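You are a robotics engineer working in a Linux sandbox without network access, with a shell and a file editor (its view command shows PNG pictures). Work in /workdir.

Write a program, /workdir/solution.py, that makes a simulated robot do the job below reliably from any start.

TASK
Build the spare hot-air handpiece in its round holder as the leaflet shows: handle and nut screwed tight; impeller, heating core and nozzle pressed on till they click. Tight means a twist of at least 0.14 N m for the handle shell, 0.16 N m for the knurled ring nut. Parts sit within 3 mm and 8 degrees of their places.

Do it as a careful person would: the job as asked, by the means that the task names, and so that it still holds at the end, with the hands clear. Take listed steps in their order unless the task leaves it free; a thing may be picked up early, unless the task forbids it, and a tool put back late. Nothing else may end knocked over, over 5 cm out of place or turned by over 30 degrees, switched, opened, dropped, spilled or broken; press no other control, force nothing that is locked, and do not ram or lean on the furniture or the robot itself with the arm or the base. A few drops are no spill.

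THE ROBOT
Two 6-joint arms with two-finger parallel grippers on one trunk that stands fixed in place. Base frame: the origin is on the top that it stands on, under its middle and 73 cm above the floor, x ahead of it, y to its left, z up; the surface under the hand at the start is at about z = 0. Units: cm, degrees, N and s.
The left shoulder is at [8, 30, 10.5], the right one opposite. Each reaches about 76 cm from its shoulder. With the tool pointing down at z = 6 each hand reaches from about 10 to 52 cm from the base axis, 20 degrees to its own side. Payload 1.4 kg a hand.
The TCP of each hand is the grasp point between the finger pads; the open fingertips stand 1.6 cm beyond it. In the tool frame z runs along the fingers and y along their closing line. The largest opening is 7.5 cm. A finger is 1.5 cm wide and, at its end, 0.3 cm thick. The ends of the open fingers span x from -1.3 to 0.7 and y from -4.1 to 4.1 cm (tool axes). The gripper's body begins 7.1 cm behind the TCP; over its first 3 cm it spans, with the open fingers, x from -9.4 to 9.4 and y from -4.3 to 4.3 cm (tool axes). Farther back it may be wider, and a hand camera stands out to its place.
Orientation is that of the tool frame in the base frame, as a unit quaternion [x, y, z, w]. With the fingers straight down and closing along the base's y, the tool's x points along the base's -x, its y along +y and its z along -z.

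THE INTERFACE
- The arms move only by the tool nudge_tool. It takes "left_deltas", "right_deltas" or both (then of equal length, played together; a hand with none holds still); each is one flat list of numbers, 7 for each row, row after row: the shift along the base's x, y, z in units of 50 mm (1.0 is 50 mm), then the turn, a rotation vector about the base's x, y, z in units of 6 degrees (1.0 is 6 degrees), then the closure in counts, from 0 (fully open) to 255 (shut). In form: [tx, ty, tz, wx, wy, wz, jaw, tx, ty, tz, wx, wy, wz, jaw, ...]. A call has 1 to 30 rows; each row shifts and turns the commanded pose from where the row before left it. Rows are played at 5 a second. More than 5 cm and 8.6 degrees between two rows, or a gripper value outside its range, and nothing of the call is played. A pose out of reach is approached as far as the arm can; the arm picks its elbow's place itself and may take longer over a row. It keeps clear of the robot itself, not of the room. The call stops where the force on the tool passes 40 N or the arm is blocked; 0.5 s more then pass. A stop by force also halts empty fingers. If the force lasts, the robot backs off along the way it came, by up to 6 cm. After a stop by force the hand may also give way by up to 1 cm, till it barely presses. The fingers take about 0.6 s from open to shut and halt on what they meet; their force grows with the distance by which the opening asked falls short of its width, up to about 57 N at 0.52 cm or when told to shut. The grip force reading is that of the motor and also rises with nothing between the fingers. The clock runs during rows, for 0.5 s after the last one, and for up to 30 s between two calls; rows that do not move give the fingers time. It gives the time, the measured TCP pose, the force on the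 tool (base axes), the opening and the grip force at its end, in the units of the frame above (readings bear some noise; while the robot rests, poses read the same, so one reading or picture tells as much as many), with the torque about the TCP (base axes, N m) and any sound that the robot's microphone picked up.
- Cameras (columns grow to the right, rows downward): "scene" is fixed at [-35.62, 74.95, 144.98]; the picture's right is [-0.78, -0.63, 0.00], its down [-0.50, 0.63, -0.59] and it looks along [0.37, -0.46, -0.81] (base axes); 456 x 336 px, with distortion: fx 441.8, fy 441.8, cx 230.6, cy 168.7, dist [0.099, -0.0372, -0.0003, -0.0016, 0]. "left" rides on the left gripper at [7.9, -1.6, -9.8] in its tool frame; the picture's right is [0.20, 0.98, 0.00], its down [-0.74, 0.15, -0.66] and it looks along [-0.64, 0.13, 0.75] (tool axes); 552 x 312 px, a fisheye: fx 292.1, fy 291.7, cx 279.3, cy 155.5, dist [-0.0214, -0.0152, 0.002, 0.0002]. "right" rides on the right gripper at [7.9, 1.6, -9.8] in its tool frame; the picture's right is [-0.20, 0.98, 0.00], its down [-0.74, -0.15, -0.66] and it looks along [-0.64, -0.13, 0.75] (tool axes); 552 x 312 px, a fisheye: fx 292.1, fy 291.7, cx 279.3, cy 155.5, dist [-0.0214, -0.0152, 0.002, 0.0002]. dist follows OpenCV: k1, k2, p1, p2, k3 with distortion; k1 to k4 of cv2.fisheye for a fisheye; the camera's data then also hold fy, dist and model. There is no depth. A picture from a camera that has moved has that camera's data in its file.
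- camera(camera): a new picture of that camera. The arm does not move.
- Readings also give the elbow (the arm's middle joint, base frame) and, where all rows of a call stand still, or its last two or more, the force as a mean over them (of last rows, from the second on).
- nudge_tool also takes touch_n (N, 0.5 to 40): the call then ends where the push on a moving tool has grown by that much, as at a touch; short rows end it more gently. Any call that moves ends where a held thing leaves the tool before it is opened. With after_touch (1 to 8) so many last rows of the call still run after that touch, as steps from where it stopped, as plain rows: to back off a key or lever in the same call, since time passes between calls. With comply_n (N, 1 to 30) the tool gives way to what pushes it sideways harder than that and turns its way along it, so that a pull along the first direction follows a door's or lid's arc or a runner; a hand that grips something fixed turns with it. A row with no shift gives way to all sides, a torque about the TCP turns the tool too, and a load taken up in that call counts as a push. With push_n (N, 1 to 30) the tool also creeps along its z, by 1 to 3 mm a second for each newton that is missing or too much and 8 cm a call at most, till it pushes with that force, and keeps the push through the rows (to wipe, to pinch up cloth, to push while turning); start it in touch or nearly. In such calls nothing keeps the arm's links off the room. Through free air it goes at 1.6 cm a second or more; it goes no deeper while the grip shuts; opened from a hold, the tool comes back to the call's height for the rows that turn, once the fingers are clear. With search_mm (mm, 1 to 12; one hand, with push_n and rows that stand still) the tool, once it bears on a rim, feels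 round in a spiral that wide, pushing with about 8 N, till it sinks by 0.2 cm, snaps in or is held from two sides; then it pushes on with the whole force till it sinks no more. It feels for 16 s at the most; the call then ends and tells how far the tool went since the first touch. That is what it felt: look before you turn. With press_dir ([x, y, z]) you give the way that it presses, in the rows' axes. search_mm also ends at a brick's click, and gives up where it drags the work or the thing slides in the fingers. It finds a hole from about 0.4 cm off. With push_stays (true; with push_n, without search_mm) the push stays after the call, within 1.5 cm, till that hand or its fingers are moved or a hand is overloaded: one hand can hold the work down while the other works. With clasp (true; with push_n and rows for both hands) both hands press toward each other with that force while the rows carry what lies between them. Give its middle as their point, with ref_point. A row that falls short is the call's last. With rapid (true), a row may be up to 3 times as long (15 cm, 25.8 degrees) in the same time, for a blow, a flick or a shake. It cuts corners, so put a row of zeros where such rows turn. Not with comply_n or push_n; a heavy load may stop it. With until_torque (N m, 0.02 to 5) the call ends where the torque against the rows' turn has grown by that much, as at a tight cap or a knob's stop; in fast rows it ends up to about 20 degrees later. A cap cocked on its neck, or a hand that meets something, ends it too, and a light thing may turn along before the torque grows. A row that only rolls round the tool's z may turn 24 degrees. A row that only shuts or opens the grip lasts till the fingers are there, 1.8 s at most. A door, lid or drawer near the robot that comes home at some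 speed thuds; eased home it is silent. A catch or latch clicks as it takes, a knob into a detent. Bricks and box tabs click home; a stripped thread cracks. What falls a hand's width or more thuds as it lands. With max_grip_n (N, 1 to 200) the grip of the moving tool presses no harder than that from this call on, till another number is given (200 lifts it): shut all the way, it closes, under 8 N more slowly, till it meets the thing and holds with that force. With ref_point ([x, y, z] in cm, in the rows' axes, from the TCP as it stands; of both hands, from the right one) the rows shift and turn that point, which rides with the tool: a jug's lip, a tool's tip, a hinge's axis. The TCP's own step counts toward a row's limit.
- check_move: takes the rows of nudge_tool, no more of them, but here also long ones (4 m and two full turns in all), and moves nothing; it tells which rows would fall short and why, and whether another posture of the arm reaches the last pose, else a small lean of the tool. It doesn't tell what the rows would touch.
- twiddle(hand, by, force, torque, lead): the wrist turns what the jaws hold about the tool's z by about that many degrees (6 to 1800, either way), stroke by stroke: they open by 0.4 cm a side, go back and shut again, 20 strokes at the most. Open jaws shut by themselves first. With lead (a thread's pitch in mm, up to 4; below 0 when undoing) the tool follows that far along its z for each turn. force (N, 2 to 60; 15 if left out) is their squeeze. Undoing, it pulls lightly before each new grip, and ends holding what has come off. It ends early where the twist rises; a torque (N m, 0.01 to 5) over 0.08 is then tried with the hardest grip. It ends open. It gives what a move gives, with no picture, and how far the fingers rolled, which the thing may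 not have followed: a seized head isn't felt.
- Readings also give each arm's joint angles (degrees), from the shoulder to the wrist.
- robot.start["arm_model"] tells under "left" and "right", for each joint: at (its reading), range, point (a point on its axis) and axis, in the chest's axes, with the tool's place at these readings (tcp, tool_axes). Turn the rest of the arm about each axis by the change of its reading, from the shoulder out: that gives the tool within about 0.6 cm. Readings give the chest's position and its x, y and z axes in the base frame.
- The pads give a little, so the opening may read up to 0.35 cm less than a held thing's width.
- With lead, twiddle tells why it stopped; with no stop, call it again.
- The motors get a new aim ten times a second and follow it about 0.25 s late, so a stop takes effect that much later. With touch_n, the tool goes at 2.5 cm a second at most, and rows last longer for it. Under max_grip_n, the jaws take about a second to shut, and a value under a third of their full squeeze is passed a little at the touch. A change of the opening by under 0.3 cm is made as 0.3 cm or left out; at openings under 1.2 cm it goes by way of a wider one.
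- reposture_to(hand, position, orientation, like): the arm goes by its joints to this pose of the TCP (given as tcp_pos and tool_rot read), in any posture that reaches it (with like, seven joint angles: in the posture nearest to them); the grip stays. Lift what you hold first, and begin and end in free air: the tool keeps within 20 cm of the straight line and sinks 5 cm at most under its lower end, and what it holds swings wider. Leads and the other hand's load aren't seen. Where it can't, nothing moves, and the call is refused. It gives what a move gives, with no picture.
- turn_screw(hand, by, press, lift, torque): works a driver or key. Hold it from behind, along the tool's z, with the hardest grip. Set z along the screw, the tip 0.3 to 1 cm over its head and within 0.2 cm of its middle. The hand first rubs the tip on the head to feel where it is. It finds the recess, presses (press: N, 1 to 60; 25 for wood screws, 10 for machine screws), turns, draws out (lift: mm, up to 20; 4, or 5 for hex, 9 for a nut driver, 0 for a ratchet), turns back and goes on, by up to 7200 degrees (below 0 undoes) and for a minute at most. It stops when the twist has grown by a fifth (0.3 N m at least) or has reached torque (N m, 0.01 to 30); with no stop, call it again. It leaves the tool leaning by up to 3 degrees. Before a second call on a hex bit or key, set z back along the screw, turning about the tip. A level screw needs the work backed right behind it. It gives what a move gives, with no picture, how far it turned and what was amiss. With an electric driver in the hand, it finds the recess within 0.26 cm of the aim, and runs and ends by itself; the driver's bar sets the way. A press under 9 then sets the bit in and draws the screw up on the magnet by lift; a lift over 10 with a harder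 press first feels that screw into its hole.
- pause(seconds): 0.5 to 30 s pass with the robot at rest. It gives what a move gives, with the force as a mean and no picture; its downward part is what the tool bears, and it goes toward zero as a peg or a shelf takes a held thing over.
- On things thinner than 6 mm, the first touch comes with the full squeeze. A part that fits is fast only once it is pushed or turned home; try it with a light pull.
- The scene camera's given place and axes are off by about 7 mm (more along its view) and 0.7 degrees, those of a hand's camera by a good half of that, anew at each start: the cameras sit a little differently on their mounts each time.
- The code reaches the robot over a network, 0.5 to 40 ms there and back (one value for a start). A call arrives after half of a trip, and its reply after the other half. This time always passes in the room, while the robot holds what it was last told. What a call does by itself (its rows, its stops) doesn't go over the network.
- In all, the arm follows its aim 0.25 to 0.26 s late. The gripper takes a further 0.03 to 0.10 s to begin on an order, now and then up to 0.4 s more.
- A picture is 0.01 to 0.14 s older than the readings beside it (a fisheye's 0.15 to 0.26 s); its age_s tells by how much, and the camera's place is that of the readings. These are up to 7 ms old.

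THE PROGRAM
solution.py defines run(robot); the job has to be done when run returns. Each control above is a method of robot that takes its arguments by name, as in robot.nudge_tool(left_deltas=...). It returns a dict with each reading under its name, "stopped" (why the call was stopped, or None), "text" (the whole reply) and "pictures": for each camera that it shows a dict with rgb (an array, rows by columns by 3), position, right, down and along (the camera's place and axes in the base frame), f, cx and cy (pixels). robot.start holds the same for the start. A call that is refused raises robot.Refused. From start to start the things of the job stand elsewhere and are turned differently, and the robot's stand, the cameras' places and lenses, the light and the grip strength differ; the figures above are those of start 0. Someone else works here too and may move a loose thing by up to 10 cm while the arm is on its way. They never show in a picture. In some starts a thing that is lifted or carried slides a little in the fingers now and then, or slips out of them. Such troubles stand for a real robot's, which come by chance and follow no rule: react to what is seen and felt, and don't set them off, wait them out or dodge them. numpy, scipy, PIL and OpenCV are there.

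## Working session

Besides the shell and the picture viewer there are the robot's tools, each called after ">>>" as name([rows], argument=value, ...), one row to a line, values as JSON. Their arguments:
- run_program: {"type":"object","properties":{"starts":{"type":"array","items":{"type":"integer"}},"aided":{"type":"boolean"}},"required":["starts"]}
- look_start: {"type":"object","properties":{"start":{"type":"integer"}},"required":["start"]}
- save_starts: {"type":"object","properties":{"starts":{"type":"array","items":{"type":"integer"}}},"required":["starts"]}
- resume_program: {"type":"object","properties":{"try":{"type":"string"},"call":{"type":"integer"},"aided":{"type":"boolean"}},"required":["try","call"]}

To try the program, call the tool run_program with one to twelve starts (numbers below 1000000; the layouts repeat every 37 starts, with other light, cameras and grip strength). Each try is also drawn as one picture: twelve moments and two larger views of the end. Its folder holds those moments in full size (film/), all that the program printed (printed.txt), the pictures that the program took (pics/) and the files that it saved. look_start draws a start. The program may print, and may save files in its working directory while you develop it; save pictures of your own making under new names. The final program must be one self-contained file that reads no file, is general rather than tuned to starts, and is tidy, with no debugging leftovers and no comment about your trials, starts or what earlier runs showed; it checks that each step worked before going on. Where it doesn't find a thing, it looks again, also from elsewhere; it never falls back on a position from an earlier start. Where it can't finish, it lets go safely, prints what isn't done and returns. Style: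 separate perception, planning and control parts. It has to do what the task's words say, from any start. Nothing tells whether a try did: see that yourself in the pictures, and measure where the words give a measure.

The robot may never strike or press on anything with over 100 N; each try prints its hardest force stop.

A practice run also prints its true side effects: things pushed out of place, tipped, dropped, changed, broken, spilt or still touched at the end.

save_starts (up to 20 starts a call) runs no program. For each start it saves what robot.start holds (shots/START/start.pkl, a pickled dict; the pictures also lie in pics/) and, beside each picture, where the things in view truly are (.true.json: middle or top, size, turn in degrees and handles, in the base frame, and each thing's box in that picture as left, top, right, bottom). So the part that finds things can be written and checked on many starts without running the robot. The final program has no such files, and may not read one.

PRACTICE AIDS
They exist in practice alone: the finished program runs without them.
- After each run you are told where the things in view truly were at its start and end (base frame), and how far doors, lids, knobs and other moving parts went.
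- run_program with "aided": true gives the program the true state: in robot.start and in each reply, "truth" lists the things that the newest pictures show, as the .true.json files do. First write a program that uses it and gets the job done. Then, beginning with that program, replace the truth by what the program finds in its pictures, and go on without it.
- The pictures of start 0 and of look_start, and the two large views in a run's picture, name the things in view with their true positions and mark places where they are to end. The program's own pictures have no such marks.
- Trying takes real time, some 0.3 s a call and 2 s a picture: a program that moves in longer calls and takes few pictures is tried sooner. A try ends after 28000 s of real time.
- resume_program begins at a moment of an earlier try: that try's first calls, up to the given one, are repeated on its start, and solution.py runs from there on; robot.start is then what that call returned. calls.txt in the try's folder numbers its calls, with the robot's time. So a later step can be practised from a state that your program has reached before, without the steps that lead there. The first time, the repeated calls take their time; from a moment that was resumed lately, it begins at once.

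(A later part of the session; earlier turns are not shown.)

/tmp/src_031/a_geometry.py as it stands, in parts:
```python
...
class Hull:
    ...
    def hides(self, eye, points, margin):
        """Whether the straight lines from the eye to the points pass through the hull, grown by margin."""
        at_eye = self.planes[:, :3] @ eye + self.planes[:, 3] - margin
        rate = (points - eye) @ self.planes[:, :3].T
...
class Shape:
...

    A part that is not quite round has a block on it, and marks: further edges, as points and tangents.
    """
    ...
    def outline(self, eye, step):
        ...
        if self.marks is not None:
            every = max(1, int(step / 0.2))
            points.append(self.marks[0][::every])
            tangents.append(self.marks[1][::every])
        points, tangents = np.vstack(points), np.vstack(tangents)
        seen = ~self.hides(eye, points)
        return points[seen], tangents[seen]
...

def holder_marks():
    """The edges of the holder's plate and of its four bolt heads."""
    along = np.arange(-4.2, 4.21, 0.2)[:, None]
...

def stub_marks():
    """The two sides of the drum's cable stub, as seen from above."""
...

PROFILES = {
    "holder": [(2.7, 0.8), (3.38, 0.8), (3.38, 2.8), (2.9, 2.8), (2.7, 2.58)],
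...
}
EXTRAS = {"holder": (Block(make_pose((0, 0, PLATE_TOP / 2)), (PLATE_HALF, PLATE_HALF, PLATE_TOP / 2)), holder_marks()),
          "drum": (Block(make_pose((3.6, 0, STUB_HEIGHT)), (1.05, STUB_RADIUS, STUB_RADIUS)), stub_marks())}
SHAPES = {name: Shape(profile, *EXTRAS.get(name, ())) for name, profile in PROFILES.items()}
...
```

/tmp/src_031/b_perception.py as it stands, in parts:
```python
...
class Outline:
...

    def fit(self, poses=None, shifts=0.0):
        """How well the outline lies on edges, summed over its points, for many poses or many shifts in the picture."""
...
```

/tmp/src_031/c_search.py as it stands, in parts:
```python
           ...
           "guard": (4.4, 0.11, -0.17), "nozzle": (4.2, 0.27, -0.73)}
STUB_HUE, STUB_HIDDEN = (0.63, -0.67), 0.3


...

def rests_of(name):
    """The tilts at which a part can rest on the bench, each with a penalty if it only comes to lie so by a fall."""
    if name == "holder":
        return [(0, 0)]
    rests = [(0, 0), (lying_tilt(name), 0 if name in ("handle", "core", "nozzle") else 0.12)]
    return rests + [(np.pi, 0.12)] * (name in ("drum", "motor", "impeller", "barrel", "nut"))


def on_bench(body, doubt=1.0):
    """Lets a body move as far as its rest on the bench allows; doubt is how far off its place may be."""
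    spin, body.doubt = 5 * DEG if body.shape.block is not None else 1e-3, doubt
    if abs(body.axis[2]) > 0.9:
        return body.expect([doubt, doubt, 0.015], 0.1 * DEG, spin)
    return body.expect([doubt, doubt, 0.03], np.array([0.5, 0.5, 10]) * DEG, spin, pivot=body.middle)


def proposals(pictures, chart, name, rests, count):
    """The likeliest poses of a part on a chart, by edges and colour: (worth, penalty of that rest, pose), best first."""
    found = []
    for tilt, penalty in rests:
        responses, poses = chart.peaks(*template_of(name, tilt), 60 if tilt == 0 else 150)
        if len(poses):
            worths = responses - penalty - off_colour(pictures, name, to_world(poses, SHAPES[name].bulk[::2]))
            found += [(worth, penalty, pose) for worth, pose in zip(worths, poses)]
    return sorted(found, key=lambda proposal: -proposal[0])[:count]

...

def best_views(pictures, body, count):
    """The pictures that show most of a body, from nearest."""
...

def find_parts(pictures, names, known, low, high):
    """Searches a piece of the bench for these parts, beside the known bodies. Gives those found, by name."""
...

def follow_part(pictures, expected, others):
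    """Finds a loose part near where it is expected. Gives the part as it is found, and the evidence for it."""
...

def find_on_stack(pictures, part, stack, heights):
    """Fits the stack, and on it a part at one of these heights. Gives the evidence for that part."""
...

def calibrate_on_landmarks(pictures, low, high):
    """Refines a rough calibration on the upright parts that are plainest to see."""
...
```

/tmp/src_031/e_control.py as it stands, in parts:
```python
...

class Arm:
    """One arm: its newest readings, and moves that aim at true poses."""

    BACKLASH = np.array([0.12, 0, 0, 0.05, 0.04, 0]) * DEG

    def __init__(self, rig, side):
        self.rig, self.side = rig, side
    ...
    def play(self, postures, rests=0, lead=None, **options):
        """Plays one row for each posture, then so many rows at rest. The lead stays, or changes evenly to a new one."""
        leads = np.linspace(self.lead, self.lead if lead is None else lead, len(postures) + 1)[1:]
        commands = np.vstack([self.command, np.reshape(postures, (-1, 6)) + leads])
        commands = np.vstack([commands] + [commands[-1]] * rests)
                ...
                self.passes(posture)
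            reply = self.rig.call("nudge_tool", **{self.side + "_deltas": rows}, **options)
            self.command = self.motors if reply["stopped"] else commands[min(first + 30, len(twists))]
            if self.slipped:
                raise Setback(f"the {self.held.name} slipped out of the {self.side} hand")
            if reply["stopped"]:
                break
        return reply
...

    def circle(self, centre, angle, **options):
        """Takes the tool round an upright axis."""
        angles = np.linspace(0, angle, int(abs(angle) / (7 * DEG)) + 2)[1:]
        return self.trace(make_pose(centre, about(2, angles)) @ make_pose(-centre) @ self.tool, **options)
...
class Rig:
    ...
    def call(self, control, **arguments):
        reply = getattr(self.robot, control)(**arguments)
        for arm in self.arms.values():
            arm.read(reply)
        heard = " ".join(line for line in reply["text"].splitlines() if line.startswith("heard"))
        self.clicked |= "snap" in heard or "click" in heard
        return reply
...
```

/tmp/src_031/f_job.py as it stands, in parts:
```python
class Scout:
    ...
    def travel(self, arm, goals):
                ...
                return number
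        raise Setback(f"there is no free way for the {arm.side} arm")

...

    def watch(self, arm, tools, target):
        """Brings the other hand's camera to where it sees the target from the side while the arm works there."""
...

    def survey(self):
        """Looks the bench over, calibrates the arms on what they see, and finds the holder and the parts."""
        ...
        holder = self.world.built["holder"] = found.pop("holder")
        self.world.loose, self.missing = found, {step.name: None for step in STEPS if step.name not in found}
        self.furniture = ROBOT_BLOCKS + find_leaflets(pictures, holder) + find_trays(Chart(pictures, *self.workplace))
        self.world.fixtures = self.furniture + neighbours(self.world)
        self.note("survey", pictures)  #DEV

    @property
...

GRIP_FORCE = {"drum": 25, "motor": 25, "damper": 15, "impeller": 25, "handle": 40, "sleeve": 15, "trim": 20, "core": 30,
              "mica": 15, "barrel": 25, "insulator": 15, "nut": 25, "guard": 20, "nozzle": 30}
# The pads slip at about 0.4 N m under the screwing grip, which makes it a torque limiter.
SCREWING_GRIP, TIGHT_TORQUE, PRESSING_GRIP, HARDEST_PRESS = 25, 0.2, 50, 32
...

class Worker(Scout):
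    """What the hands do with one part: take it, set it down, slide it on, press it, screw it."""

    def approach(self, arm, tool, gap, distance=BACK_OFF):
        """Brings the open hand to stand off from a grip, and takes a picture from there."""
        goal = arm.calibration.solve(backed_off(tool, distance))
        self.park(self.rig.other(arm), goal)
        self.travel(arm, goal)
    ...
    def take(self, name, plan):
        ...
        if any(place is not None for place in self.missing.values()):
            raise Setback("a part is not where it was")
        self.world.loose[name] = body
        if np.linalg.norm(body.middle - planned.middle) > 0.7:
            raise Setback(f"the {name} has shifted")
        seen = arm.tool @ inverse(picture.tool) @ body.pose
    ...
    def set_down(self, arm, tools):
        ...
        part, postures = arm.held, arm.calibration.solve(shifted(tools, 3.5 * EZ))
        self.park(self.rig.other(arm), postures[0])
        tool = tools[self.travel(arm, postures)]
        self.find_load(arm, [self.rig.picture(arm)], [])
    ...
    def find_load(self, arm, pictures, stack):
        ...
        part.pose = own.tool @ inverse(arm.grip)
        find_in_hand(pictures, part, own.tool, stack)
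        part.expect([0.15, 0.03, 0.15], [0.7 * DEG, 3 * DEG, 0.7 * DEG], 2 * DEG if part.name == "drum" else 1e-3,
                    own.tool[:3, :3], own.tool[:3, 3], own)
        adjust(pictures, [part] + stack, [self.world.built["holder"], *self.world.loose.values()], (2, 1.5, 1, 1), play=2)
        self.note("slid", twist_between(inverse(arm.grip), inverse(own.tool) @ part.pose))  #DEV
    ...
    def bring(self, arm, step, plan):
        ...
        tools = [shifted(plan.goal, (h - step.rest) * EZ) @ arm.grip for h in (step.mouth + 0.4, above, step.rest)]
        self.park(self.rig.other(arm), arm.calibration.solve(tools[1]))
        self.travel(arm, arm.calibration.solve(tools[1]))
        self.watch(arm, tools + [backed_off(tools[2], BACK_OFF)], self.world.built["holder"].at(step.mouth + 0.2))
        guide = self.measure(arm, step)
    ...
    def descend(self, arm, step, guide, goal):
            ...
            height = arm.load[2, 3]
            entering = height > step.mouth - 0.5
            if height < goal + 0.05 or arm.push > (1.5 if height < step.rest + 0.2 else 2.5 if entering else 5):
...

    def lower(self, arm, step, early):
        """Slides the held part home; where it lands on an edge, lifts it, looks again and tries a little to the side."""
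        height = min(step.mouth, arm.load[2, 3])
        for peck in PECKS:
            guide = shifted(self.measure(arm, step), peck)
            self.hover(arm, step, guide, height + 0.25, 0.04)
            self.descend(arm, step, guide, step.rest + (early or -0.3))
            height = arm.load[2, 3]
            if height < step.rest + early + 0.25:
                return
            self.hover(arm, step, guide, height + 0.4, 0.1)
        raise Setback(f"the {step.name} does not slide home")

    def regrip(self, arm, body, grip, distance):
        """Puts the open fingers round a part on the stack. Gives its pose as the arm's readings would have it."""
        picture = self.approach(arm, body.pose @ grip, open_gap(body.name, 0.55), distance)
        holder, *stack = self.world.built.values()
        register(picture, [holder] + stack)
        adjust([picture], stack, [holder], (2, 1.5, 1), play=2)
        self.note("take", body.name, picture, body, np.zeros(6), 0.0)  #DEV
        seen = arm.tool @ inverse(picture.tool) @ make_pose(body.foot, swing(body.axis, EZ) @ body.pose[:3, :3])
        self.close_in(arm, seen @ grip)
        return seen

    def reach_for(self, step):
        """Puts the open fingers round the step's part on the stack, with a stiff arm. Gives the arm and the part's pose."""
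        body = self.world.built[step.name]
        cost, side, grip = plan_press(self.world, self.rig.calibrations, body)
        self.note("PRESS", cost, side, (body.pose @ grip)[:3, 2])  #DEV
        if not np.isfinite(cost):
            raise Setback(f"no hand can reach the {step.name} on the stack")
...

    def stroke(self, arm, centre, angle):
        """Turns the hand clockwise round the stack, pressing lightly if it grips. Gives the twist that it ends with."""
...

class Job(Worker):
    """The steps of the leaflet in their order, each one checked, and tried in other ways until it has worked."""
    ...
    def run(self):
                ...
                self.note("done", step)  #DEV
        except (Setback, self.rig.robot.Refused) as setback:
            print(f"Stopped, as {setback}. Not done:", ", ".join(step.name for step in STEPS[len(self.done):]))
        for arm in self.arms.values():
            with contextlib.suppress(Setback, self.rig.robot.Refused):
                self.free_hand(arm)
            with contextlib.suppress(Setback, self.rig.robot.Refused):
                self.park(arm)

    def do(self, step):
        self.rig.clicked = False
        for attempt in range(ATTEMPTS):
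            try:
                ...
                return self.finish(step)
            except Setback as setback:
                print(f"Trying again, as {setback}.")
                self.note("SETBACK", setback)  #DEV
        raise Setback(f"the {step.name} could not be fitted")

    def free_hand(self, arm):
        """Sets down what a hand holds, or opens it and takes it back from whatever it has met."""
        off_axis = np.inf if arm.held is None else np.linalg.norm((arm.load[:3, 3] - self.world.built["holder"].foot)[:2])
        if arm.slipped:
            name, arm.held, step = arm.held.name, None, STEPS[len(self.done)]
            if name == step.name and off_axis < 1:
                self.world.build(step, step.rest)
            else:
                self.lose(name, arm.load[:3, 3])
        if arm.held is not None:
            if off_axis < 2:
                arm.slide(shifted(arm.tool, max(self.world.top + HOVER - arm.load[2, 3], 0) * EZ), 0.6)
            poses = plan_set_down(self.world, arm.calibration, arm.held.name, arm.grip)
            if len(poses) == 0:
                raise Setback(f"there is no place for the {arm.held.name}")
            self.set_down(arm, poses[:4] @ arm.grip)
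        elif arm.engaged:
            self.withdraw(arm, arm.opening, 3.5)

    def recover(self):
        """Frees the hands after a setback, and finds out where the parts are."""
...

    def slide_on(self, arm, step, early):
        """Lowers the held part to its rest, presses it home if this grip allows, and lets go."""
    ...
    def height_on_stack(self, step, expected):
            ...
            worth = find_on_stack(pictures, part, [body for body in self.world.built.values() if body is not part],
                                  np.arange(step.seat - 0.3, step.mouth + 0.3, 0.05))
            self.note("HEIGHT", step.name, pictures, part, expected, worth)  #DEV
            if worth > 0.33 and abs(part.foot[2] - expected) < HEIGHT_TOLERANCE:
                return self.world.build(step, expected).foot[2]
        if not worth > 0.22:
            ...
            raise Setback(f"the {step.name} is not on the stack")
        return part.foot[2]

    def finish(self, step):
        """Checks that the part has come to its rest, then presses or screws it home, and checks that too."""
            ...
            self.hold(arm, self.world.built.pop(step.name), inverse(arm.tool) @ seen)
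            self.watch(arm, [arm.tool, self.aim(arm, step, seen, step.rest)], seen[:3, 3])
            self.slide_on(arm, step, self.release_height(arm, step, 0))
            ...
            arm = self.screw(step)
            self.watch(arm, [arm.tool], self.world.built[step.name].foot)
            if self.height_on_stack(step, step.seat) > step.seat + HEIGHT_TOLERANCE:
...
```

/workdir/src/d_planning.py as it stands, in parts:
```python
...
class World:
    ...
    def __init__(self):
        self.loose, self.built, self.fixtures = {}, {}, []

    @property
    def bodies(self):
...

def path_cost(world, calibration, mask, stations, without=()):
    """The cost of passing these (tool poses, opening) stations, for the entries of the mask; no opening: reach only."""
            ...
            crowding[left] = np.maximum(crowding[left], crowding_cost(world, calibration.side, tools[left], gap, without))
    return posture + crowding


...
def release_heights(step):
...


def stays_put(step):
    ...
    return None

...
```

```bash
cd /workdir; python - <<'E'
def edit(p,*pairs):
    s=open(p).read()
    for a,b in pairs:
        if isinstance(a,tuple):
            i=s.index(a[0]); j=s.index(a[1],i); s=s[:i]+b+s[j:]
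        else:
            assert s.count(a)==1,(p,a,s.count(a)); s=s.replace(a,b)
    open(p,'w').write(s)
open('/workdir/dev/ed.py','w').write('''def edit(p,*pairs):
    p='/workdir/src/'+p; s=open(p).read()
    for a,b in pairs:
        if isinstance(a,tuple):
            i=s.index(a[0]); j=s.index(a[1],i); s=s[:i]+b+s[j:]
        else:
            assert s.count(a)==1,(p,a,s.count(a)); s=s.replace(a,b)
    open(p,'w').write(s)
''')
edit('src/a_geometry.py',
 ('''        at_eye = self.planes[:, :3] @ eye + self.planes[:, 3] - margin''','''        at_eye = eye @ self.planes[:, :3].T + self.planes[:, 3] - margin'''),
 ('''from the eye to the points pass through the hull''','''from the eye, or each from its eye, to the points pass through the hull'''),
 ('''and marks: further edges, as points and tangents.''','''and marks: a function that gives its further edges for an eye.'''),
 (('''            every = max(1, int(step / 0.2))''','''        points, tangents = np.vstack(points), np.vstack(tangents)
        seen'''),'''            for column, marks in zip((points, tangents), self.marks(eye)):
                column.append(marks[::max(1, int(step / 0.2))])
'''),
 ('''def holder_marks():
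    """The edges of the holder's plate and of its four bolt heads."""''','''def holder_marks(eye):
    """Points and tangents on the edges of the holder's plate and of its four bolt heads, the same for any eye."""'''),
 (('def stub_marks():','PROFILES = {'),'''def stub_marks(eye):
    """Points and tangents on the two sides of the drum's round cable stub."""
    axis = box_corners(np.arange(2.9, 4.2, 0.1), [0], [STUB_HEIGHT])
    across = STUB_RADIUS * unit(np.cross(EX, eye - axis[0]))
    return np.vstack([axis + across, axis - across]), np.tile(EX, (2 * len(axis), 1))


'''),
 ('holder_marks()),','holder_marks),'),('stub_marks())}','stub_marks)}'),
)
edit('src/b_perception.py',
 ('''    def fit(self, poses=None, shifts=0.0):''','''    def beyond(self, radius):
        """Keeps only the points that are farther than this from the body's axis."""
        kept = np.hypot(*self.points[:, :2].T) > radius
        self.points, self.tangents, self.count = self.points[kept], self.tangents[kept], kept.sum()
        return self

    def fit(self, poses=None, shifts=0.0):'''),
)
edit('src/c_search.py',
 (('def rests_of(name):','def proposals('),'''def rests_of(name):
    """The tilts at which a part can rest, each with a penalty: some need a fall, some one end on the holder's plate."""
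    if name == "holder":
        return [(0, 0)]
    rests = [(0, 0), (lying_tilt(name), 0 if name in TOPPLING else 0.12)]
    rests += [(lying_tilt(name) + sign * PLATE_TOP / (0.75 * SHAPES[name].height), 0.06) for sign in (1, -1) if name in TOPPLING]
    return rests + [(np.pi, 0.12)] * (name in ("drum", "motor", "impeller", "barrel", "nut"))


def leans(body):
    """Whether a body is at a tilt that it cannot have on the bare bench."""
    return np.abs(angle_between(body.axis, EZ) - np.array([0, lying_tilt(body.name), np.pi])).min() > 3.5 * DEG


def on_bench(body, doubt=1.0):
    """Lets a body move as far as its rest on the bench allows; doubt is how far off its place may be."""
    spin, body.doubt = 5 * DEG if body.shape.block is not None else 1e-3, doubt
    if leans(body):
        return body.expect([doubt, doubt, 0.04], np.array([4, 4, 10]) * DEG, spin, pivot=lowest_point(body.name, body.pose))
    if abs(body.axis[2]) > 0.9:
        return body.expect([doubt, doubt, 0.015], 0.1 * DEG, spin)
    return body.expect([doubt, doubt, 0.03], np.array([0.5, 0.5, 10]) * DEG, spin, pivot=body.middle)


'''),
 ('''STUB_HUE, STUB_HIDDEN = (0.63, -0.67), 0.3''','''STUB_HUE, STUB_HIDDEN = (0.63, -0.67), 0.3
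TOPPLING = ("handle", "core", "nozzle")'''),
 ('''def best_views(pictures, body, count):''','''def find_stub(pictures, drum, others):
    """Spins the drum, by a little, to where its stub lies on edges and has its hue."""
    spins = np.arange(-20, 20.1, 0.7) * DEG
    poses = drum.pose @ make_pose(rotation=about(2, spins))
    worths = -stub_doubts(pictures, drum, poses) - 0.3 * np.abs(spins)
    for outline in outlines_of(pictures, [drum], others):
        if outline.beyond(drum.shape.radius + 0.1).count:
            worths += outline.fit(poses) / max(outline.count, 10) / len(pictures)
    drum.pose = poses[worths.argmax()]


def best_views(pictures, body, count):'''),
 (('def find_parts(','def follow_part('),'''def find_parts(pictures, names, known, fixtures, low, high):
    """Searches a piece of the bench for these parts, beside the known bodies and outside the fixtures. Gives them by name."""
    chart, candidates = Chart(pictures, low, high), []
    for name in names:
        for _, penalty, pose in proposals(pictures, chart, name, rests_of(name), 6 if name in TOPPLING else 4):
            body = on_bench(turned_right(pictures, Body(name, pose)))
            views = best_views(pictures, body, 6)
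            adjust(views, [body], widths=(3, 2, 1.5, 1), play=0, others=known)
            candidates.append((np.nan_to_num(evidence(views, body, known)) - penalty, body))
    found = {}
    for worth, body in sorted(candidates, key=lambda candidate: (candidate[1].name != "holder", -candidate[0])):
        others, skin = [*known, *found.values()], to_world(body.pose, body.shape.skin())
        borne = not leans(body) or any(other.name == "holder" and other.distance(skin).min() < 0.5 for other in others)
        free = not any(overlap(other, body) for other in others) and all(block.distance(body.middle) > 0 for block in fixtures)
        if worth > 0.3 and borne and free and body.name not in found:
            found[body.name] = on_bench(body, 0.2)
    return found


'''),
 (('def find_on_stack(','def calibrate_on_landmarks('),'''def find_on_stack(pictures, part, stack, heights, tilts):
    """Fits the stack, and on it a part at one of these heights, upright or cocked by one of the tilts. Gives its evidence."""
    holder, *rest = stack
    for picture in pictures:
        register(picture, stack, [part])
    rises = heights - part.foot[2]
    cocks = np.vstack([np.zeros((1, 3))] + [tilt * heading(np.arange(12) * 30 * DEG) for tilt in tilts])
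    poses = make_pose(part.foot + rises[:, None, None] * part.axis, turn(cocks) @ part.pose[:3, :3])
    penalty = 0.04 * np.minimum(np.abs(rises), 1)[:, None] + 0.06 * cocks.any(1)
    best_pose(pictures, part, poses.reshape(-1, 4, 4), penalty.ravel(), rest)
    doubt = 1 if angle_between(part.axis, EZ) < COCKED else 3
    part.expect([0.04 * doubt, 0.04 * doubt, 0.3], doubt * DEG, 3 * DEG if part.name == "drum" else 1e-3, parent=part.parent)
    adjust(pictures, rest + [part], [holder], (2, 1.5, 1), play=2)
    return evidence(pictures, part, rest, 0.25)


'''),
 ('''TOPPLING = ("handle", "core", "nozzle")''','''TOPPLING, COCKED = ("handle", "core", "nozzle"), 4 * DEG'''),
)
edit('src/d_planning.py',
 ('''        self.loose, self.built, self.fixtures = {}, {}, []
''','''        self.loose, self.built, self.fixtures = {}, {}, []
        self.mishaps = []  # the arms and tool poses with which the present step has gone wrong
'''),
 ('''def path_cost(world, calibration, mask, stations, without=()):''','''def mishap_cost(world, side, tools):
    """What it costs to try again what has gone wrong."""
    return sum(6 * np.exp(-(((tools - tool) * (1.7, 1.7, 1.7, 0.3)) ** 2).sum((-1, -2)))
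               for arm, tool in world.mishaps if arm == side)


def path_cost(world, calibration, mask, stations, without=()):'''),
 ('''    return posture + crowding
''','''    return posture + crowding + mishap_cost(world, calibration.side, stations[0][0])
'''),
 ('''    return [height for height in (0, 0.3, 0.6, 1.0, 1.5, 2.5, 3.5) if height < 0.7 * (step.mouth - step.rest)]''',
  '''    depth = step.mouth - step.rest
    return [0] + [height for height in (0.3, 0.6, 1.0, 1.5, 2.5, 3.5) if height < min(0.7 * depth, depth - 0.6)]'''),
 ('''    """The search for a loose part's next move. With a generator the costs are shaken, to avoid a move that went wrong."""

    def __init__(self, world, calibrations, name, generator=None):''','''    """The search for a loose part's next move."""

    def __init__(self, world, calibrations, name):'''),
 ('''        self.shake = 0 if generator is None else generator.uniform(0, 4, (len(self.grips), len(SPINS)))
''',''),
 ('(picks + self.shake + self.grip_costs','(picks + self.grip_costs'),
 (('def viewpoints(','def room_for('),'''def viewpoints(calibration, target, distances, elevations):
    """Reachable tool poses whose camera has the target in the clear part of its picture, with their costs."""
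    aims = about(0, np.array([-9, -9, -9, -18]) * DEG) @ about(1, np.array([0, -22, 22, 0]) * DEG)
    round_it, above, roll, aim = box_corners(np.arange(24) * 15, elevations, np.arange(18) * 20).T[:, None] * DEG, *[None] * 3
    return None


'''),
 (('def plan_view(','def parking('),'''def hidden_share(calibration, tools, gap, points, hands):
    """For each tool pose, the share of the points that the camera's own hand, or one of the other hands, hides."""
    eyes = np.repeat((tools @ calibration.mount)[:, :3, 3], len(points), 0)
    hidden = hand_hides(np.eye(4), gap, calibration.mount[:3, 3], to_world(inverse(tools), points).reshape(-1, 3), 0.2)
    for tool, opening, side in hands:
        hidden |= hand_hides(tool, opening, eyes, np.tile(points, (len(tools), 1)), 0.1, side)
    return hidden.reshape(len(tools), len(points)).mean(1)


def plan_view(world, calibration, q_now, gap, points, others, ranges, across=(), hands=()):
    """A few postures, best first, from which an arm's camera sees the points, at one of the (distances, elevations).

    others are spheres to keep clear of, across are directions that the line of sight should be square to,
    and hands are the (tool, opening, side) of hands that may hide the points.
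    """
    target = points.mean(0)
    tools, cost = viewpoints(calibration, target, *ranges)
    sight, q = target - (tools @ calibration.mount)[:, :3, 3], calibration.solve(tools)
    cost = cost + np.linalg.norm(sight, axis=1) / 7 + way(q_now, q) / 100
    cost = cost + 7 * ((unit(sight) @ unit(np.reshape(across, (-1, 3))).T) ** 2).sum(1)
    lines = target - unit(sight)[:, None] * np.arange(5, 17, 1.5)[:, None]
    cost, total = cost + 6 * (world.distance(lines).min(1) < 0.7), np.full(len(cost), np.inf)
    for chunk in np.array_split(np.argsort(cost), len(cost) // 400 + 1):
        if (total < cost[chunk].min()).sum() > 12:
            break
        chunk = chunk[room_for(world, calibration, q[chunk], gap, others) > 3.2]
        total[chunk] = cost[chunk] + 9 * hidden_share(calibration, tools[chunk], gap, points, hands)
    postures = []
    while len(postures) < 4 and np.isfinite(total.min()):
        postures.append(q[total.argmin()])
        total[way(postures[-1], q) < 12] = np.inf
    return np.reshape(postures, (-1, 6))


'''),
)
edit('src/d_planning.py',
 (('def viewpoints(','def room_for('),'''def viewpoints(calibration, target, distances, elevations):
    """Reachable tool poses whose camera has the target in the clear part of its picture, with their costs."""
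    aims = about(0, np.array([-9, -9, -9, -17]) * DEG) @ about(1, np.array([0, -22, 22, 0]) * DEG)
    bearing, elevation, roll = box_corners(np.arange(24) * 15, elevations, np.arange(18) * 20).T * DEG
    toward = about(2, bearing) @ about(1, np.pi / 2 + elevation) @ about(2, roll)
    cameras = make_pose(target - np.reshape(distances, (-1, 1, 1, 1)) * toward[:, None, :, 2], toward[:, None] @ aims)
    tools = cameras.reshape(-1, 4, 4) @ inverse(calibration.mount)
    cost = posture_cost(calibration, tools) + 0.2 * (np.arange(len(tools)) % len(aims) > 0)
    return tools[np.isfinite(cost)], cost[np.isfinite(cost)]


'''))
edit('src/e_control.py',
 ('''            reply = self.rig.call("nudge_tool", **{self.side + "_deltas": rows}, **options)
            self.command = self.motors if reply["stopped"] else commands[min(first + 30, len(twists))]
''','''            reply = self.rig.call("nudge_tool", **{self.side + "_deltas": rows}, **options)
            self.command = self.motors if reply["stopped"] else commands[min(first + 30, len(twists))]
            if "out of reach" in reply["text"] and not reply["stopped"]:
                self.command = self.motors + leads[-1]
                return {**reply, "stopped": "the robot held it back"}
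'''),
 ('''        leads = np.linspace(self.lead, self.lead if lead is None else lead, len(postures) + 1)[1:]
        commands = np.vstack([self.command, np.reshape(postures, (-1, 6)) + leads])''','''        leads = np.linspace(self.lead, self.lead if lead is None else lead, len(postures) + 1)
        commands = np.vstack([self.command, np.reshape(postures, (-1, 6)) + leads[1:]])'''),
 ('''    def circle(self, centre, angle, **options):
        """Takes the tool round an upright axis."""
        angles = np.linspace(0, angle, int(abs(angle) / (7 * DEG)) + 2)[1:]''','''    def circle(self, centre, angle, step=7 * DEG, **options):
        """Takes the tool round an upright axis, by at most step a row."""
        angles = np.linspace(0, angle, int(abs(angle) / step) + 2)[1:]'''),
 ('''        reply = getattr(self.robot, control)(**arguments)
''','''        try:
            reply = getattr(self.robot, control)(**arguments)
        except self.robot.Refused as refusal:
            raise Setback(f"a move was refused ({refusal})") from refusal
'''),
)
E
grep -n "hand_hides\|plan_view\|find_parts\|find_on_stack\|generator" src/*.py
```

```text
src/b_perception.py:165:        hidden |= hand_hides(frames[6], gap, self.eye, points, 0.15, calibration.side)
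src/b_perception.py:166:        return hidden | hand_hides(self.tool, self.gap, self.eye, points, 0.08)
src/b_perception.py:205:def hand_hides(tool, gap, eye, points, margin, whole_side=None):
src/c_search.py:249:def find_parts(pictures, names, known, fixtures, low, high):
src/c_search.py:279:def find_on_stack(pictures, part, stack, heights, tilts):
src/d_planning.py:507:def via_postures(calibration, start, goal, count, generator):
src/d_planning.py:509:    share = generator.choice([0.0, 1.0, 0.25, 0.5, 0.75], (count, 1), p=[0.29, 0.29, 0.14, 0.14, 0.14])
src/d_planning.py:512:    size, up, out, back, lean = generator.uniform((0.1, -3, -20, 0, -0.4), (1, 22, 6, 10, 0.8), (count, 5)).T[..., None]
src/d_planning.py:513:    shift = up * EZ + out * outward - back * tools[:, :3, 2] + generator.normal(0, 5, (count, 1)) * np.cross(EZ, outward)
src/d_planning.py:520:    ends, generator = np.array([start, goal]), np.random.default_rng(0)
src/d_planning.py:539:        vias = via_postures(calibration, start, goal, count, generator)
src/d_planning.py:557:    hidden = hand_hides(np.eye(4), gap, calibration.mount[:3, 3], to_world(inverse(tools), points).reshape(-1, 3), 0.2)
src/d_planning.py:559:        hidden |= hand_hides(tool, opening, eyes, np.tile(points, (len(tools), 1)), 0.1, side)
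src/d_planning.py:563:def plan_view(world, calibration, q_now, gap, points, others, ranges, across=(), hands=()):
src/f_job.py:60:                    self.travel(arm, plan_view(self.world, arm.calibration, arm.q, arm.gap, target,
src/f_job.py:71:        self.travel(watcher, plan_view(self.world, watcher.calibration, watcher.q, watcher.gap, target, spheres, FROM_THE_SIDE,
src/f_job.py:82:        found = find_parts(pictures, list(SHAPES), [], *BENCH)
src/f_job.py:113:        for name, body in find_parts(pictures, list(self.missing), self.world.bodies, low, high).items():
src/f_job.py:375:        self.generator, self.done = np.random.default_rng(0), []
src/f_job.py:401:                    self.put_on(step, self.generator if attempt > 1 else None)
src/f_job.py:449:    def put_on(self, step, generator):
src/f_job.py:456:            plan = Transfers(self.world, self.rig.calibrations, step.name, generator).to_stack(step)
src/f_job.py:496:            worth = find_on_stack(pictures, part, [body for body in self.world.built.values() if body is not part],
```

```bash
cd /workdir; python - <<'E'
exec(open('dev/ed.py').read())
edit('e_control.py',
 ('''return {**reply, "stopped": "the robot held it back"}''','''return {**reply, "stopped": self.HELD_BACK}'''),
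 ('''    BACKLASH = np.array([0.12, 0, 0, 0.05, 0.04, 0]) * DEG
''','''    BACKLASH = np.array([0.12, 0, 0, 0.05, 0.04, 0]) * DEG
    HELD_BACK = "the robot held it back"
'''),
 ('''        if reply["stopped"]:
            raise Setback(f"the {self.side} arm was stopped''','''        if reply["stopped"] and (reply["stopped"] != self.HELD_BACK or way(self.motors, corners[-1]) > 3):
            raise Setback(f"the {self.side} arm was stopped'''),
)
edit('d_planning.py',
 ('''def stays_put(step):''','''def is_deep(step, height):
    """Whether a part at this height is so far on its guide that pulling it back could lift the guide."""
    return height < step.mouth - 0.9


def stays_put(step):'''),
 ('''def hidden_share(''','''def rings(centre, radius, heights):
    """Points on level rings at these heights above a place."""
    return (centre + radius * heading(np.arange(6) * np.pi / 3) + np.reshape(heights, (-1, 1, 1)) * EZ).reshape(-1, 3)


def hidden_share('''),
)
edit('f_job.py',
 ('''plan_view(self.world, arm.calibration, arm.q, arm.gap, target,
''','''plan_view(self.world, arm.calibration, arm.q, arm.gap, rings(target, 1.5, (-1.5, 1.5)),
'''),
 (('    def watch(self','    def survey('),'''    def watch(self, arm, tools, step, height):
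        """Brings the other hand's camera, if it can, to where it sees the step's part at this height from the side."""
        watcher, shape = self.rig.other(arm), SHAPES[step.name]
        spheres = np.vstack([arm_spheres(arm.calibration, arm.calibration.solve(tool)) for tool in tools])
        points = rings(self.world.built["holder"].at(height), width_of(step.name) / 2, np.r_[-1.2, np.linspace(0, min(shape.height, 5), 3)])
        postures = plan_view(self.world, watcher.calibration, watcher.q, watcher.gap, points, spheres, FROM_THE_SIDE,
                             [np.cross(EZ, tools[0][:3, 1])], [(tools[0], arm.gap, arm.side)])
        with contextlib.suppress(NoWay):
            self.travel(watcher, postures)

'''),
 ('''        raise Setback(f"there is no free way''','''        raise NoWay(f"there is no free way'''),
 ('''found = find_parts(pictures, list(SHAPES), [], *BENCH)''','''found = find_parts(pictures, list(SHAPES), [], ROBOT_BLOCKS, *BENCH)'''),
 ('''        self.world.loose, self.missing = found, {step.name: None for step in STEPS if step.name not in found}
        self.furniture = ROBOT_BLOCKS + find_leaflets(pictures, holder) + find_trays(Chart(pictures, *self.workplace))
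''','''        self.furniture = ROBOT_BLOCKS + find_leaflets(pictures, holder) + find_trays(Chart(pictures, *self.workplace))
        self.world.loose = {name: body for name, body in found.items() if is_outside(body, self.furniture)}
        self.missing = {step.name: None for step in STEPS if step.name not in self.world.loose}
'''),
 ('''self.world.bodies, low, high).items():''','''self.world.bodies, self.furniture, low, high).items():'''),
 ('''GRIP_FORCE = {"drum": 25''','''GRIP_FORCE = {"drum": 35'''),
 (('# The pads slip at about','class Worker'),'''# The pads slip before a thread is harmed under the screwing grip. The last turn is slow, with a firmer one.
SCREWING_GRIP, TIGHTENING_GRIP, TIGHT_TORQUE, PRESSING_GRIP, HARDEST_PRESS = 25, 40, 0.25, 50, 32
# Where to try next, as twists from the place seen, when a part lands on a rim.
PECKS = [np.r_[radius * heading(bearing * DEG), 0, 0, spin * DEG] for radius, bearing, spin in (
    (0, 0, 0), (0, 0, 0), (0.1, 0, 4), (0.1, 120, -4), (0.1, 240, 0), (0.18, 60, 8), (0.18, 180, -8), (0.18, 300, 0))]
HEIGHT_TOLERANCE, ATTEMPTS = 0.2, 9


'''),
 ('''        goal = arm.calibration.solve(backed_off(tool, distance))
''','''        goal, self.intent = arm.calibration.solve(backed_off(tool, distance)), (arm.side, tool)
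'''),
 ('''    """What the hands do with one part: take it, set it down, slide it on, press it, screw it."""

''','''    """What the hands do with one part: take it, set it down, slide it on, press it, screw it."""

    intent = None  # the arm that was last sent to work somewhere, and its tool pose there

'''),
 ('''        self.park(self.rig.other(arm), postures[0])
''','''        self.intent = arm.side, tools[0]
        self.park(self.rig.other(arm), postures[0])
'''),
 ('''        find_in_hand(pictures, part, own.tool, stack)
''','''        find_in_hand(pictures, part, own.tool, stack)
        if part.name == "drum":
            find_stub(pictures, part, stack)
'''),
 ('''        self.park(self.rig.other(arm), arm.calibration.solve(tools[1]))
''','''        self.intent = arm.side, tools[2]
        self.park(self.rig.other(arm), arm.calibration.solve(tools[1]))
'''),
 ('''self.world.built["holder"].at(step.mouth + 0.2))''','''step, step.mouth + 0.4)'''),
 ('''entering = height > step.mouth - 0.5''','''entering = not is_deep(step, height)'''),
 (('    def lower(self','    def reach_for('),'''    def lower(self, arm, step, early):
        """Slides the held part home; where it lands on an edge, lifts it, looks again and tries a little to the side.

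        A part that jams twice deep on its guide is left there: it comes free when the fingers no longer cock it.
        """
        height, jams = min(step.mouth, arm.load[2, 3]), 0
        for peck in PECKS:
            guide = nudged(self.measure(arm, step), peck)
            self.hover(arm, step, guide, height + 0.25, 0.04)
            self.descend(arm, step, guide, step.rest + (early or -0.3))
            height = arm.load[2, 3]
            jams += is_deep(step, height)
            if height < step.rest + early + 0.25 or jams == 2:
                return
            self.hover(arm, step, guide, height + 0.4, 0.1)
        raise Setback(f"the {step.name} does not slide home")

    def regrip(self, arm, body, grip, distance):
        """Puts the open fingers round a part on the stack. Gives its pose as the arm's readings would have it."""
        picture = self.approach(arm, body.pose @ grip, open_gap(body.name, 0.55), distance)
        holder, *stack = self.world.built.values()
        register(picture, [holder] + stack)
        adjust([picture], stack, [holder], (2, 1.5, 1), play=2)
        self.note("take", body.name, picture, body, np.zeros(6), 0.0)  #DEV
        axis = EZ if angle_between(body.axis, EZ) < COCKED else body.axis
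        seen = arm.tool @ inverse(picture.tool) @ make_pose(body.foot, swing(body.axis, axis) @ body.pose[:3, :3])
        self.close_in(arm, seen @ grip)
        return seen

'''),
 (('    def stroke(self','class Job('),'''    def stroke(self, arm, name, centre, angle, pace, force):
        """Grips a part and turns it clockwise, pressing lightly. Gives why that stopped, if it did, and the last twist."""
        self.pinch(arm, name, force)
        arm.tare()
        reply = arm.circle(centre, -angle, pace, rests=2, lead=arm.lead + arm.lead_for(2), until_torque=TIGHT_TORQUE)
        twist = arm.torque[2]
        self.note("   stroke", arm.torque, arm.force, arm.gap, arm.tool[2, 3], force)  #DEV
        arm.relax()
        return reply["stopped"] or "", twist

    def screw(self, step):
        """Turns a part clockwise, stroke by stroke, until a slow stroke is stopped by the twist. Gives the arm."""
        body = self.world.built[step.name]
        cost, side, grips = plan_strokes(self.world, self.rig.calibrations, body)
        self.note("STROKES", cost, side, len(grips), (body.pose @ grips[0])[:3, 2])  #DEV
        if not np.isfinite(cost):
            raise Setback(f"no hand can turn the {step.name}")
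        arm, span, turned, snug = self.arms[side], (len(grips) - 1) * 15 * DEG, 0, False
        seen = self.regrip(arm, body, grips[0], BACK_OFF)
        while turned < 4.5 * 2 * np.pi:
            start = shifted(seen, -np.clip(seen[2, 3] - step.seat, 0, min(0.03 * turned, 0.3)) * EZ) @ grips[0]
            arm.circle(seen[:3, 3], wrap(azimuth(start[:3, 1]) - azimuth(arm.tool[:3, 1])))
            arm.settle(start, 0.1)
            angle, pace, force = (28 * DEG, DEG, TIGHTENING_GRIP) if snug else (span, 7 * DEG, SCREWING_GRIP)
            stop, twist = self.stroke(arm, step.name, seen[:3, 3], angle, pace, force)
            if snug and "torque" in stop:
                self.let_go(arm, step.name)
                return arm
            arm.open_to(open_gap(step.name, 0.55))
            turned, snug = turned + angle, bool(stop) or twist > TIGHT_TORQUE / 2
        raise Setback(f"the {step.name} does not come tight")


'''),
 ('''        self.generator, self.done = np.random.default_rng(0), []''','''        self.done = []'''),
 ('''        except (Setback, self.rig.robot.Refused) as setback:''','''        except TROUBLES as setback:'''),
 ('''            with contextlib.suppress(Setback, self.rig.robot.Refused):
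                self.free_hand(arm)
            with contextlib.suppress(Setback, self.rig.robot.Refused):
''','''            with contextlib.suppress(*TROUBLES):
                self.free_hand(arm)
            with contextlib.suppress(*TROUBLES):
'''),
 ('''        self.rig.clicked = False
''','''        self.rig.clicked, self.world.mishaps = False, []
'''),
 ('''self.put_on(step, self.generator if attempt > 1 else None)''','''self.put_on(step)'''),
 ('''            except Setback as setback:
                print(f"Trying again, as {setback}.")
''','''            except TROUBLES as setback:
                print(f"Trying again, as {setback}.")
                if self.intent is not None and not isinstance(setback, Moved):
                    self.world.mishaps.append(self.intent)
                self.intent = None
'''),
 ('''raise Setback("a part is not where it was")''','''raise Moved("a part is not where it was")'''),
 ('''raise Setback(f"the {name} has shifted")''','''raise Moved(f"the {name} has shifted")'''),
 (('    def free_hand(self','    def recover('),'''    def free_hand(self, arm):
        """Sets down what a hand holds, or leaves it on its guide, or opens the hand and takes it back from what it has met."""
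        if arm.held is not None:
            name, place, step = arm.held.name, arm.load[:3, 3], STEPS[len(self.done)]
            over_stack = name == step.name and np.linalg.norm((place - self.world.built["holder"].foot)[:2]) < 1.5
            if over_stack and (arm.slipped or is_deep(step, place[2])):
                self.world.build(step, step.rest)
                return self.let_go(arm, name)
            if not arm.slipped:
                arm.slide(shifted(arm.tool, over_stack * max(self.world.top + HOVER - place[2], 0) * EZ), 0.6)
                poses = plan_set_down(self.world, arm.calibration, name, arm.grip)
                if len(poses) == 0:
                    raise Setback(f"there is no place for the {name}")
                return self.set_down(arm, poses[:4] @ arm.grip)
            arm.held = None
            self.lose(name, place)
        if arm.engaged:
            self.withdraw(arm, arm.opening, 3.5)

'''),
 (('    def put_on(self','    def slide_on('),'''    def put_on(self, step):
        """Takes the step's part, by way of the bench if it needs another grip, and slides it on its guide."""
        if step.name in self.missing:
            self.look_for(step.name)
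        if step.name in self.missing:  # nowhere on the bench, so the stack is the place to look
            del self.missing[step.name]
            self.world.build(step, step.rest)
            return
        for _ in range(4):
            plan = Transfers(self.world, self.rig.calibrations, step.name).to_stack(step)
            self.note("PLAN", step.name, plan)  #DEV
            if not np.isfinite(plan.cost):
                self.clear_round(step.name)
            elif plan.early is None:
                self.set_down(self.take(step.name, plan), (plan.goal @ plan.grip)[None])
            else:
                arm = self.take(step.name, plan)
                return self.slide_on(arm, step, self.bring(arm, step, plan))
        raise Setback(f"there is no way to bring the {step.name} to the stack")

    def clear_round(self, name):
        """Moves a part that is hemmed in, or else one of its nearest neighbours."""
        place = self.world.loose[name].middle
        for body in sorted(self.world.loose.values(), key=lambda body: body.distance(place))[:3]:
            self.shift_aside(body.name)
            if self.world.loose[body.name] is not body:
                return
        self.lose(name, place)
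        raise Setback(f"no hand can take the {name} where it is seen")

'''),
 ('''                                  np.arange(step.seat - 0.3, step.mouth + 0.3, 0.05))''','''                                  np.arange(step.seat - 0.3, step.mouth + 0.3, 0.05), np.array([7, 13, 20] * again) * DEG)'''),
 ('''            if worth > 0.33 and abs(part.foot[2] - expected) < HEIGHT_TOLERANCE:
''','''            height = part.foot[2] + part.shape.radius * max(angle_between(part.axis, EZ) - COCKED, 0)
            if worth > 0.33 and abs(height - expected) < HEIGHT_TOLERANCE:
'''),
 ('''        return part.foot[2]

    def finish''','''        return height

    def finish'''),
 ('''seen, step.rest)], seen[:3, 3])''','''seen, step.rest)], step, seen[2, 3])'''),
 ('''self.aim(arm, step, seen, step.rest)]''','''self.aim(arm, step, self.world.built[step.guide].pose, step.rest)]'''),
 ('''self.watch(arm, [arm.tool], self.world.built[step.name].foot)''','''self.watch(arm, [arm.tool], step, step.seat)'''),
)
edit('e_control.py',
 ('''class Arm:''','''class NoWay(Setback):
    """There is no free route."""


class Moved(Setback):
    """A part is not where it was last seen."""


TROUBLES = (Setback, ValueError, IndexError, cv2.error)  # the latter come of pictures or postures that give nothing to work on


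class Arm:'''))
edit('c_search.py',
 ('''def find_parts(''','''def is_outside(body, blocks):
    return all(block.distance(body.middle) > 0 for block in blocks)


def find_parts('''),
 ('''all(block.distance(body.middle) > 0 for block in fixtures)
        if''','''is_outside(body, fixtures)
        if'''))
E
cat > dev/t16.py <<'E'
exec(open('/workdir/dev/lib.py').read()); include('sv.py')
import time
for k in (4,0,3,7,8,12,14,16,1,5,6,10):
    out=[]
    for f in sorted(glob.glob('runs/031_start%d/s*_meas_drum.pkl'%k))[:3]:
        st,cal,pics,W=load_snap(f); b=Body(*st['body']); own=pics[0]; ty=azimuth(truth_pose(st['truth']['drum'])[:3,0]); e=lambda: wrap(azimuth(b.pose[:3,0])-ty)/DEG; e0=e(); r=[]
        for d in (0,10,-12):
            b.pose=st['body'][1]@make_pose(rotation=about(2,d*DEG)); find_stub(pics,b,[]); e1=e()
            b.expect([0.15, 0.03, 0.15], [0.7 * DEG, 3 * DEG, 0.7 * DEG], 2 * DEG,own.tool[:3, :3], own.tool[:3, 3], own)
            adjust(pics,[b],[W.built['holder'],*W.loose.values()],(2,1.5,1,1),play=2); r+=[e1,e()]
        out.append('%.1f -> %s'%(e0,np.round(r,1)))
    print(k,' | '.join(out))
E
export OMP_NUM_THREADS=1; python dev/t16.py
```

```text
4 -4.2 -> [-0.4 -0.4 -0.2 -0.3 -0.5 -0.4] | -5.6 -> [-1.1 -1.1 -0.9 -1.1 -0.5 -1.1] | -5.4 -> [-0.2 -0.1  0.  -0.1 -0.3 -0.1]
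0 0.4 -> [ 0.   0.1  0.2  0.2 -0.1  0.1] | 0.3 -> [-0.1 -0.2  0.1 -0.1 -0.2 -0.2]
3 1.9 -> [2.2 2.  2.4 2.  2.1 2. ] | 1.5 -> [1.8 1.6 1.3 1.5 1.7 1.6]
7 -3.3 -> [0.5 1.1 0.7 1.1 0.4 1. ] | -3.4 -> [0.4 1.7 0.6 1.7 0.3 1.6]
8 -0.3 -> [-0.7 -0.2 -0.5 -0.1 -0.8 -0.2] | -0.8 -> [-0.5 -0.8 -1.  -0.9 -0.6 -0.9]
12 0.8 -> [-1.  -0.9 -0.8 -0.9 -1.1 -1.1] | 4.3 -> [ 0.4  0.5  0.6  0.5 -1.1 -0.3]
14 -0.2 -> [-0.6 -0.4 -0.4 -0.3 -0.7 -0.4] | 0.3 -> [ 0.6 -0.   0.1 -0.   0.5  0. ]
16 -0.8 -> [-0.5 -0.9 -0.3 -0.9 -0.6 -1. ] | -0.3 -> [ 0.  -0.3  0.2 -0.3 -0.1 -0.3]
1 0.9 -> [0.5 0.8 0.7 0.9 0.4 0.8] | 0.6 -> [0.2 0.6 0.4 0.7 0.1 0.6]
5 1.4 -> [1.7 1.5 1.2 1.4 1.6 1.5] | 0.5 -> [0.8 0.5 0.3 0.4 0.7 0.5]
6 -0.6 -> [-0.3  0.1 -0.1  0.1  0.3  0.5] | -0.7 -> [-0.4 -0.  -0.2  0.1 -0.5  0.1]
10 -1.4 -> [-1.1 -0.7 -0.9 -0.6 -1.2 -0.7] | -0.9 -> [-0.6 -0.5 -1.1 -0.5 -0.7 -0.5]
```

```bash
cd /workdir; cat > dev/t18.py <<'E'
exec(open('/workdir/dev/lib.py').read()); include('sv.py')
import time
for k in (6,8,4):
    st,cal,pics,W=load_snap('runs/031_start%d/s*_survey.pkl'%k); t=time.time()
    F=find_parts(pics,list(SHAPES),[],ROBOT_BLOCKS,*BENCH); adjust(pics,list(F.values()),widths=(2,1.5,1,1),calibrate=True,play=1.5)
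    print(k,len(F),'%.0fs'%(time.time()-t),[(n,round(angle_between(F[n].axis,EZ)/DEG,1),st['truth'][n]['tilt'],(F[n].middle-st['truth'][n]['centre']).round(2)) for n in TOPPLING+('nut',) if n in F])
for k in (3,12):
    fs=sorted(glob.glob('runs/031_start%d/s*_HEIG_motor.pkl'%k))
    for f in fs[:2]:
        st,cal,pics,W=load_snap(f); step=STEPS[1]; part=W.build(step,step.rest); t=time.time()
        w=find_on_stack(pics,part,[b for b in W.built.values() if b is not part],np.arange(step.seat-0.3,step.mouth+0.3,0.05),np.array([7,13,20])*DEG)
        print(k,len(pics),'worth %.2f z %.2f tilt %.1f'%(w,part.foot[2],angle_between(part.axis,EZ)/DEG),st['truth']['motor']['tilt'],st['truth']['motor']['centre'],part.middle,'%.1fs'%(time.time()-t),plan_press(W,cal,part)[:2])
E
cat > dev/t15.py <<'E'
exec(open('/workdir/dev/lib.py').read()); include('sv.py')
import time
for f in ('runs/031_start1/s0162_setback.pkl',sorted(glob.glob('runs/031_start5/s*_setback.pkl'))[0]):
    st,cal,pics,W=load_snap(f); A=st['arms']; ql,qr=A['left'][7],A['right'][7]; print((ql/DEG).round(),(qr/DEG).round())
    step=STEPS[1]; T=cal['left'].tool(ql); tools=[shifted(T,(h-6.1)*EZ) for h in (2.7,5.8,1.2)]; tools.append(backed_off(tools[2],5))
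    sph=np.vstack([arm_spheres(cal['left'],cal['left'].solve(t)) for t in tools]); P=rings(W.built['holder'].at(2.7),1.2,(-1.2,0,2.5,5)); t=time.time()
    G=plan_view(W,cal['right'],qr,7.5,P,sph,FROM_THE_SIDE,[np.cross(EZ,tools[0][:3,1])],[(tools[0],2.3,'left')])
    room=lambda q: room_for(W,cal['right'],q,7.5,arm_spheres(cal['left'],ql))
    print(len(G),time.time()-t)
    for g in G[:8]: print((g/DEG).round(),(cal['right'].tool(g)@cal['right'].mount)[:3,3]-P.mean(0),room(g[None]),hidden_share(cal['right'],cal['right'].tool(g)[None],7.5,P,[(tools[0],2.3,'left')]),plan_route(room,cal['right'],qr,g) is not None)
for f,i in (('runs/031_start7/s*_done_core.pkl',8),('runs/031_start8/s*_done_drum.pkl',1),('runs/031_start16/s*_done_damper.pkl',3),('runs/031_start3/s*_done_drum.pkl',1),('runs/031_start12/s*_done_drum.pkl',1),('runs/031_start0/s*_done_drum.pkl',1),('runs/031_start10/s*_done_drum.pkl',1)):
    st,cal,pics,W=load_snap(f); t=time.time(); p=Transfers(W,cal,STEPS[i].name).to_stack(STEPS[i]); print(f[9:16],STEPS[i].name,'%.1f'%p.cost,p.side,p.early,'%.1fs'%(time.time()-t))
E
export OMP_NUM_THREADS=1 OPENBLAS_NUM_THREADS=1; python dev/t18.py & python dev/t15.py > /tmp/o15; wait; cat /tmp/o15
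```

```text
6 15 21s [('handle', np.float64(96.9), 98, array([ 0.86, -0.39,  0.07])), ('core', np.float64(93.7), 94, array([ 0.55, -0.26, -0.02])), ('nozzle', np.float64(97.0), 98, array([ 0.51, -0.49,  0.02])), ('nut', np.float64(0.0), 0, array([ 0.49, -0.4 , -0.05]))]
8 15 21s [('handle', np.float64(92.9), 93, array([-1.02,  0.21, -0.05])), ('core', np.float64(93.4), 94, array([-1.03, -0.02, -0.03])), ('nozzle', np.float64(115.0), 115, array([-1.05, -0.03, -0.01])), ('nut', np.float64(0.1), 0, array([-1.19, -0.06, -0.03]))]
4 15 21s [('handle', np.float64(0.2), 0, array([-0.47, -0.14, -0.09])), ('core', np.float64(93.6), 94, array([-0.64, -0.02, -0.02])), ('nozzle', np.float64(115.1), 115, array([-0.75, -0.02,  0.02])), ('nut', np.float64(0.0), 0, array([-0.52, -0.15, -0.04]))]
3 2 worth 0.39 z 1.28 tilt 12.7 14 [32.6, 14.1, 4.0] [31.28 14.98  3.82] 0.2s (np.float64(inf), 'left')
3 3 worth 0.42 z 1.44 tilt 13.5 14 [32.6, 14.1, 4.0] [31.32 14.92  3.97] 0.3s (np.float64(inf), 'left')
12 2 worth 0.44 z 1.50 tilt 13.5 12 [32.7, 4.3, 4.0] [32.97  4.44  4.03] 0.2s (np.float64(12.05429011339849), 'right')
12 3 worth 0.40 z 1.44 tilt 12.8 12 [32.7, 4.3, 4.0] [32.93  4.42  3.97] 0.3s (np.float64(11.99808575569602), 'right')
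[-51.  21.  -8. -16.  -0. -80.] [-20. -19.  13. -15.   2.   0.]
4 0.5734133720397949
[ 54. -21.  19. -24.   4.  -7.] [-22.19 -22.19  19.61] [3.5] [0.04] True
[ 33. -18.  18. -22.  15.  57.] [ -8.12 -30.31  19.61] [3.5] [0.17] True
[ 41. -29.  29. -32.   5.  66.] [ -8.12 -30.31  19.61] [3.5] [0.17] True
[ 41. -30.  25. -31.  16. -14.] [-22.19 -22.19  19.61] [3.5] [0.04] True
[-59.  33. -13. -15.  15. -59.] [-19. -20.  13. -16.  -2.   1.]
4 0.5739893913269043
[ 70. -59.  62. -74.  -2. -42.] [-30.47 -17.59  11.43] [3.5] [0.67] True
[ 63. -53.  59. -45.  -8. -69.] [-30.47 -17.59  11.43] [3.5] [0.67] True
[ 56. -71.  73. -67.   5. -67.] [-30.47 -17.59  11.43] [3.5] [0.67] True
[ 74. -40.  47. -35. -23. -65.] [-30.47 -17.59  11.43] [3.5] [0.67] True
start7/ mica 15.1 left 0.0 1.8s
start8/ motor 4.1 left 0.3 0.8s
start16 impeller 6.2 right 0.0 0.4s
start3/ motor 4.0 left 0.3 0.7s
start12 motor 4.6 left 0.3 0.8s
start0/ motor 4.6 right 0.3 0.7s
start10 motor 4.4 right 0.3 0.8s
```

```bash
cd /workdir; ls runs/031_start0/s*done_insul* runs/031_start0/s*HEIG_nut*; python dev/mk.py dev/full.py $(ls runs/031_start0/s*HEIG_nut* | head -1); grep -n "STROKES" runs/031_start0/log.txt | head -3; sed -n '800,803p' runs/031_start0/calls.txt | cut -c1-150
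```

```text
runs/031_start0/s1018_done_insulator.pkl
runs/031_start0/s1073_HEIG_nut.pkl
runs/031_start0/s1194_HEIG_nut.pkl
runs/031_start0/s1201_HEIG_nut.pkl
runs/031_start0/s1326_HEIG_nut.pkl
runs/031_start0/s1333_HEIG_nut.pkl
runs/031_start0/s1365_HEIG_nut.pkl
74:408 t=441 w=573 STROKES 3.04 right 9 [-0.13  0.48 -0.87]
211:1073 t=1162 w=1071 STROKES 3.67 left 8 [ 0.77  0.01 -0.64]
232:1201 t=1384 w=1204 STROKES 3.81 left 8 [ 0.76 -0.   -0.65]
800 912.2 s nudge_tool
801 915.4 s nudge_tool
802 918.1 s nudge_tool
803 918.1 s camera
```

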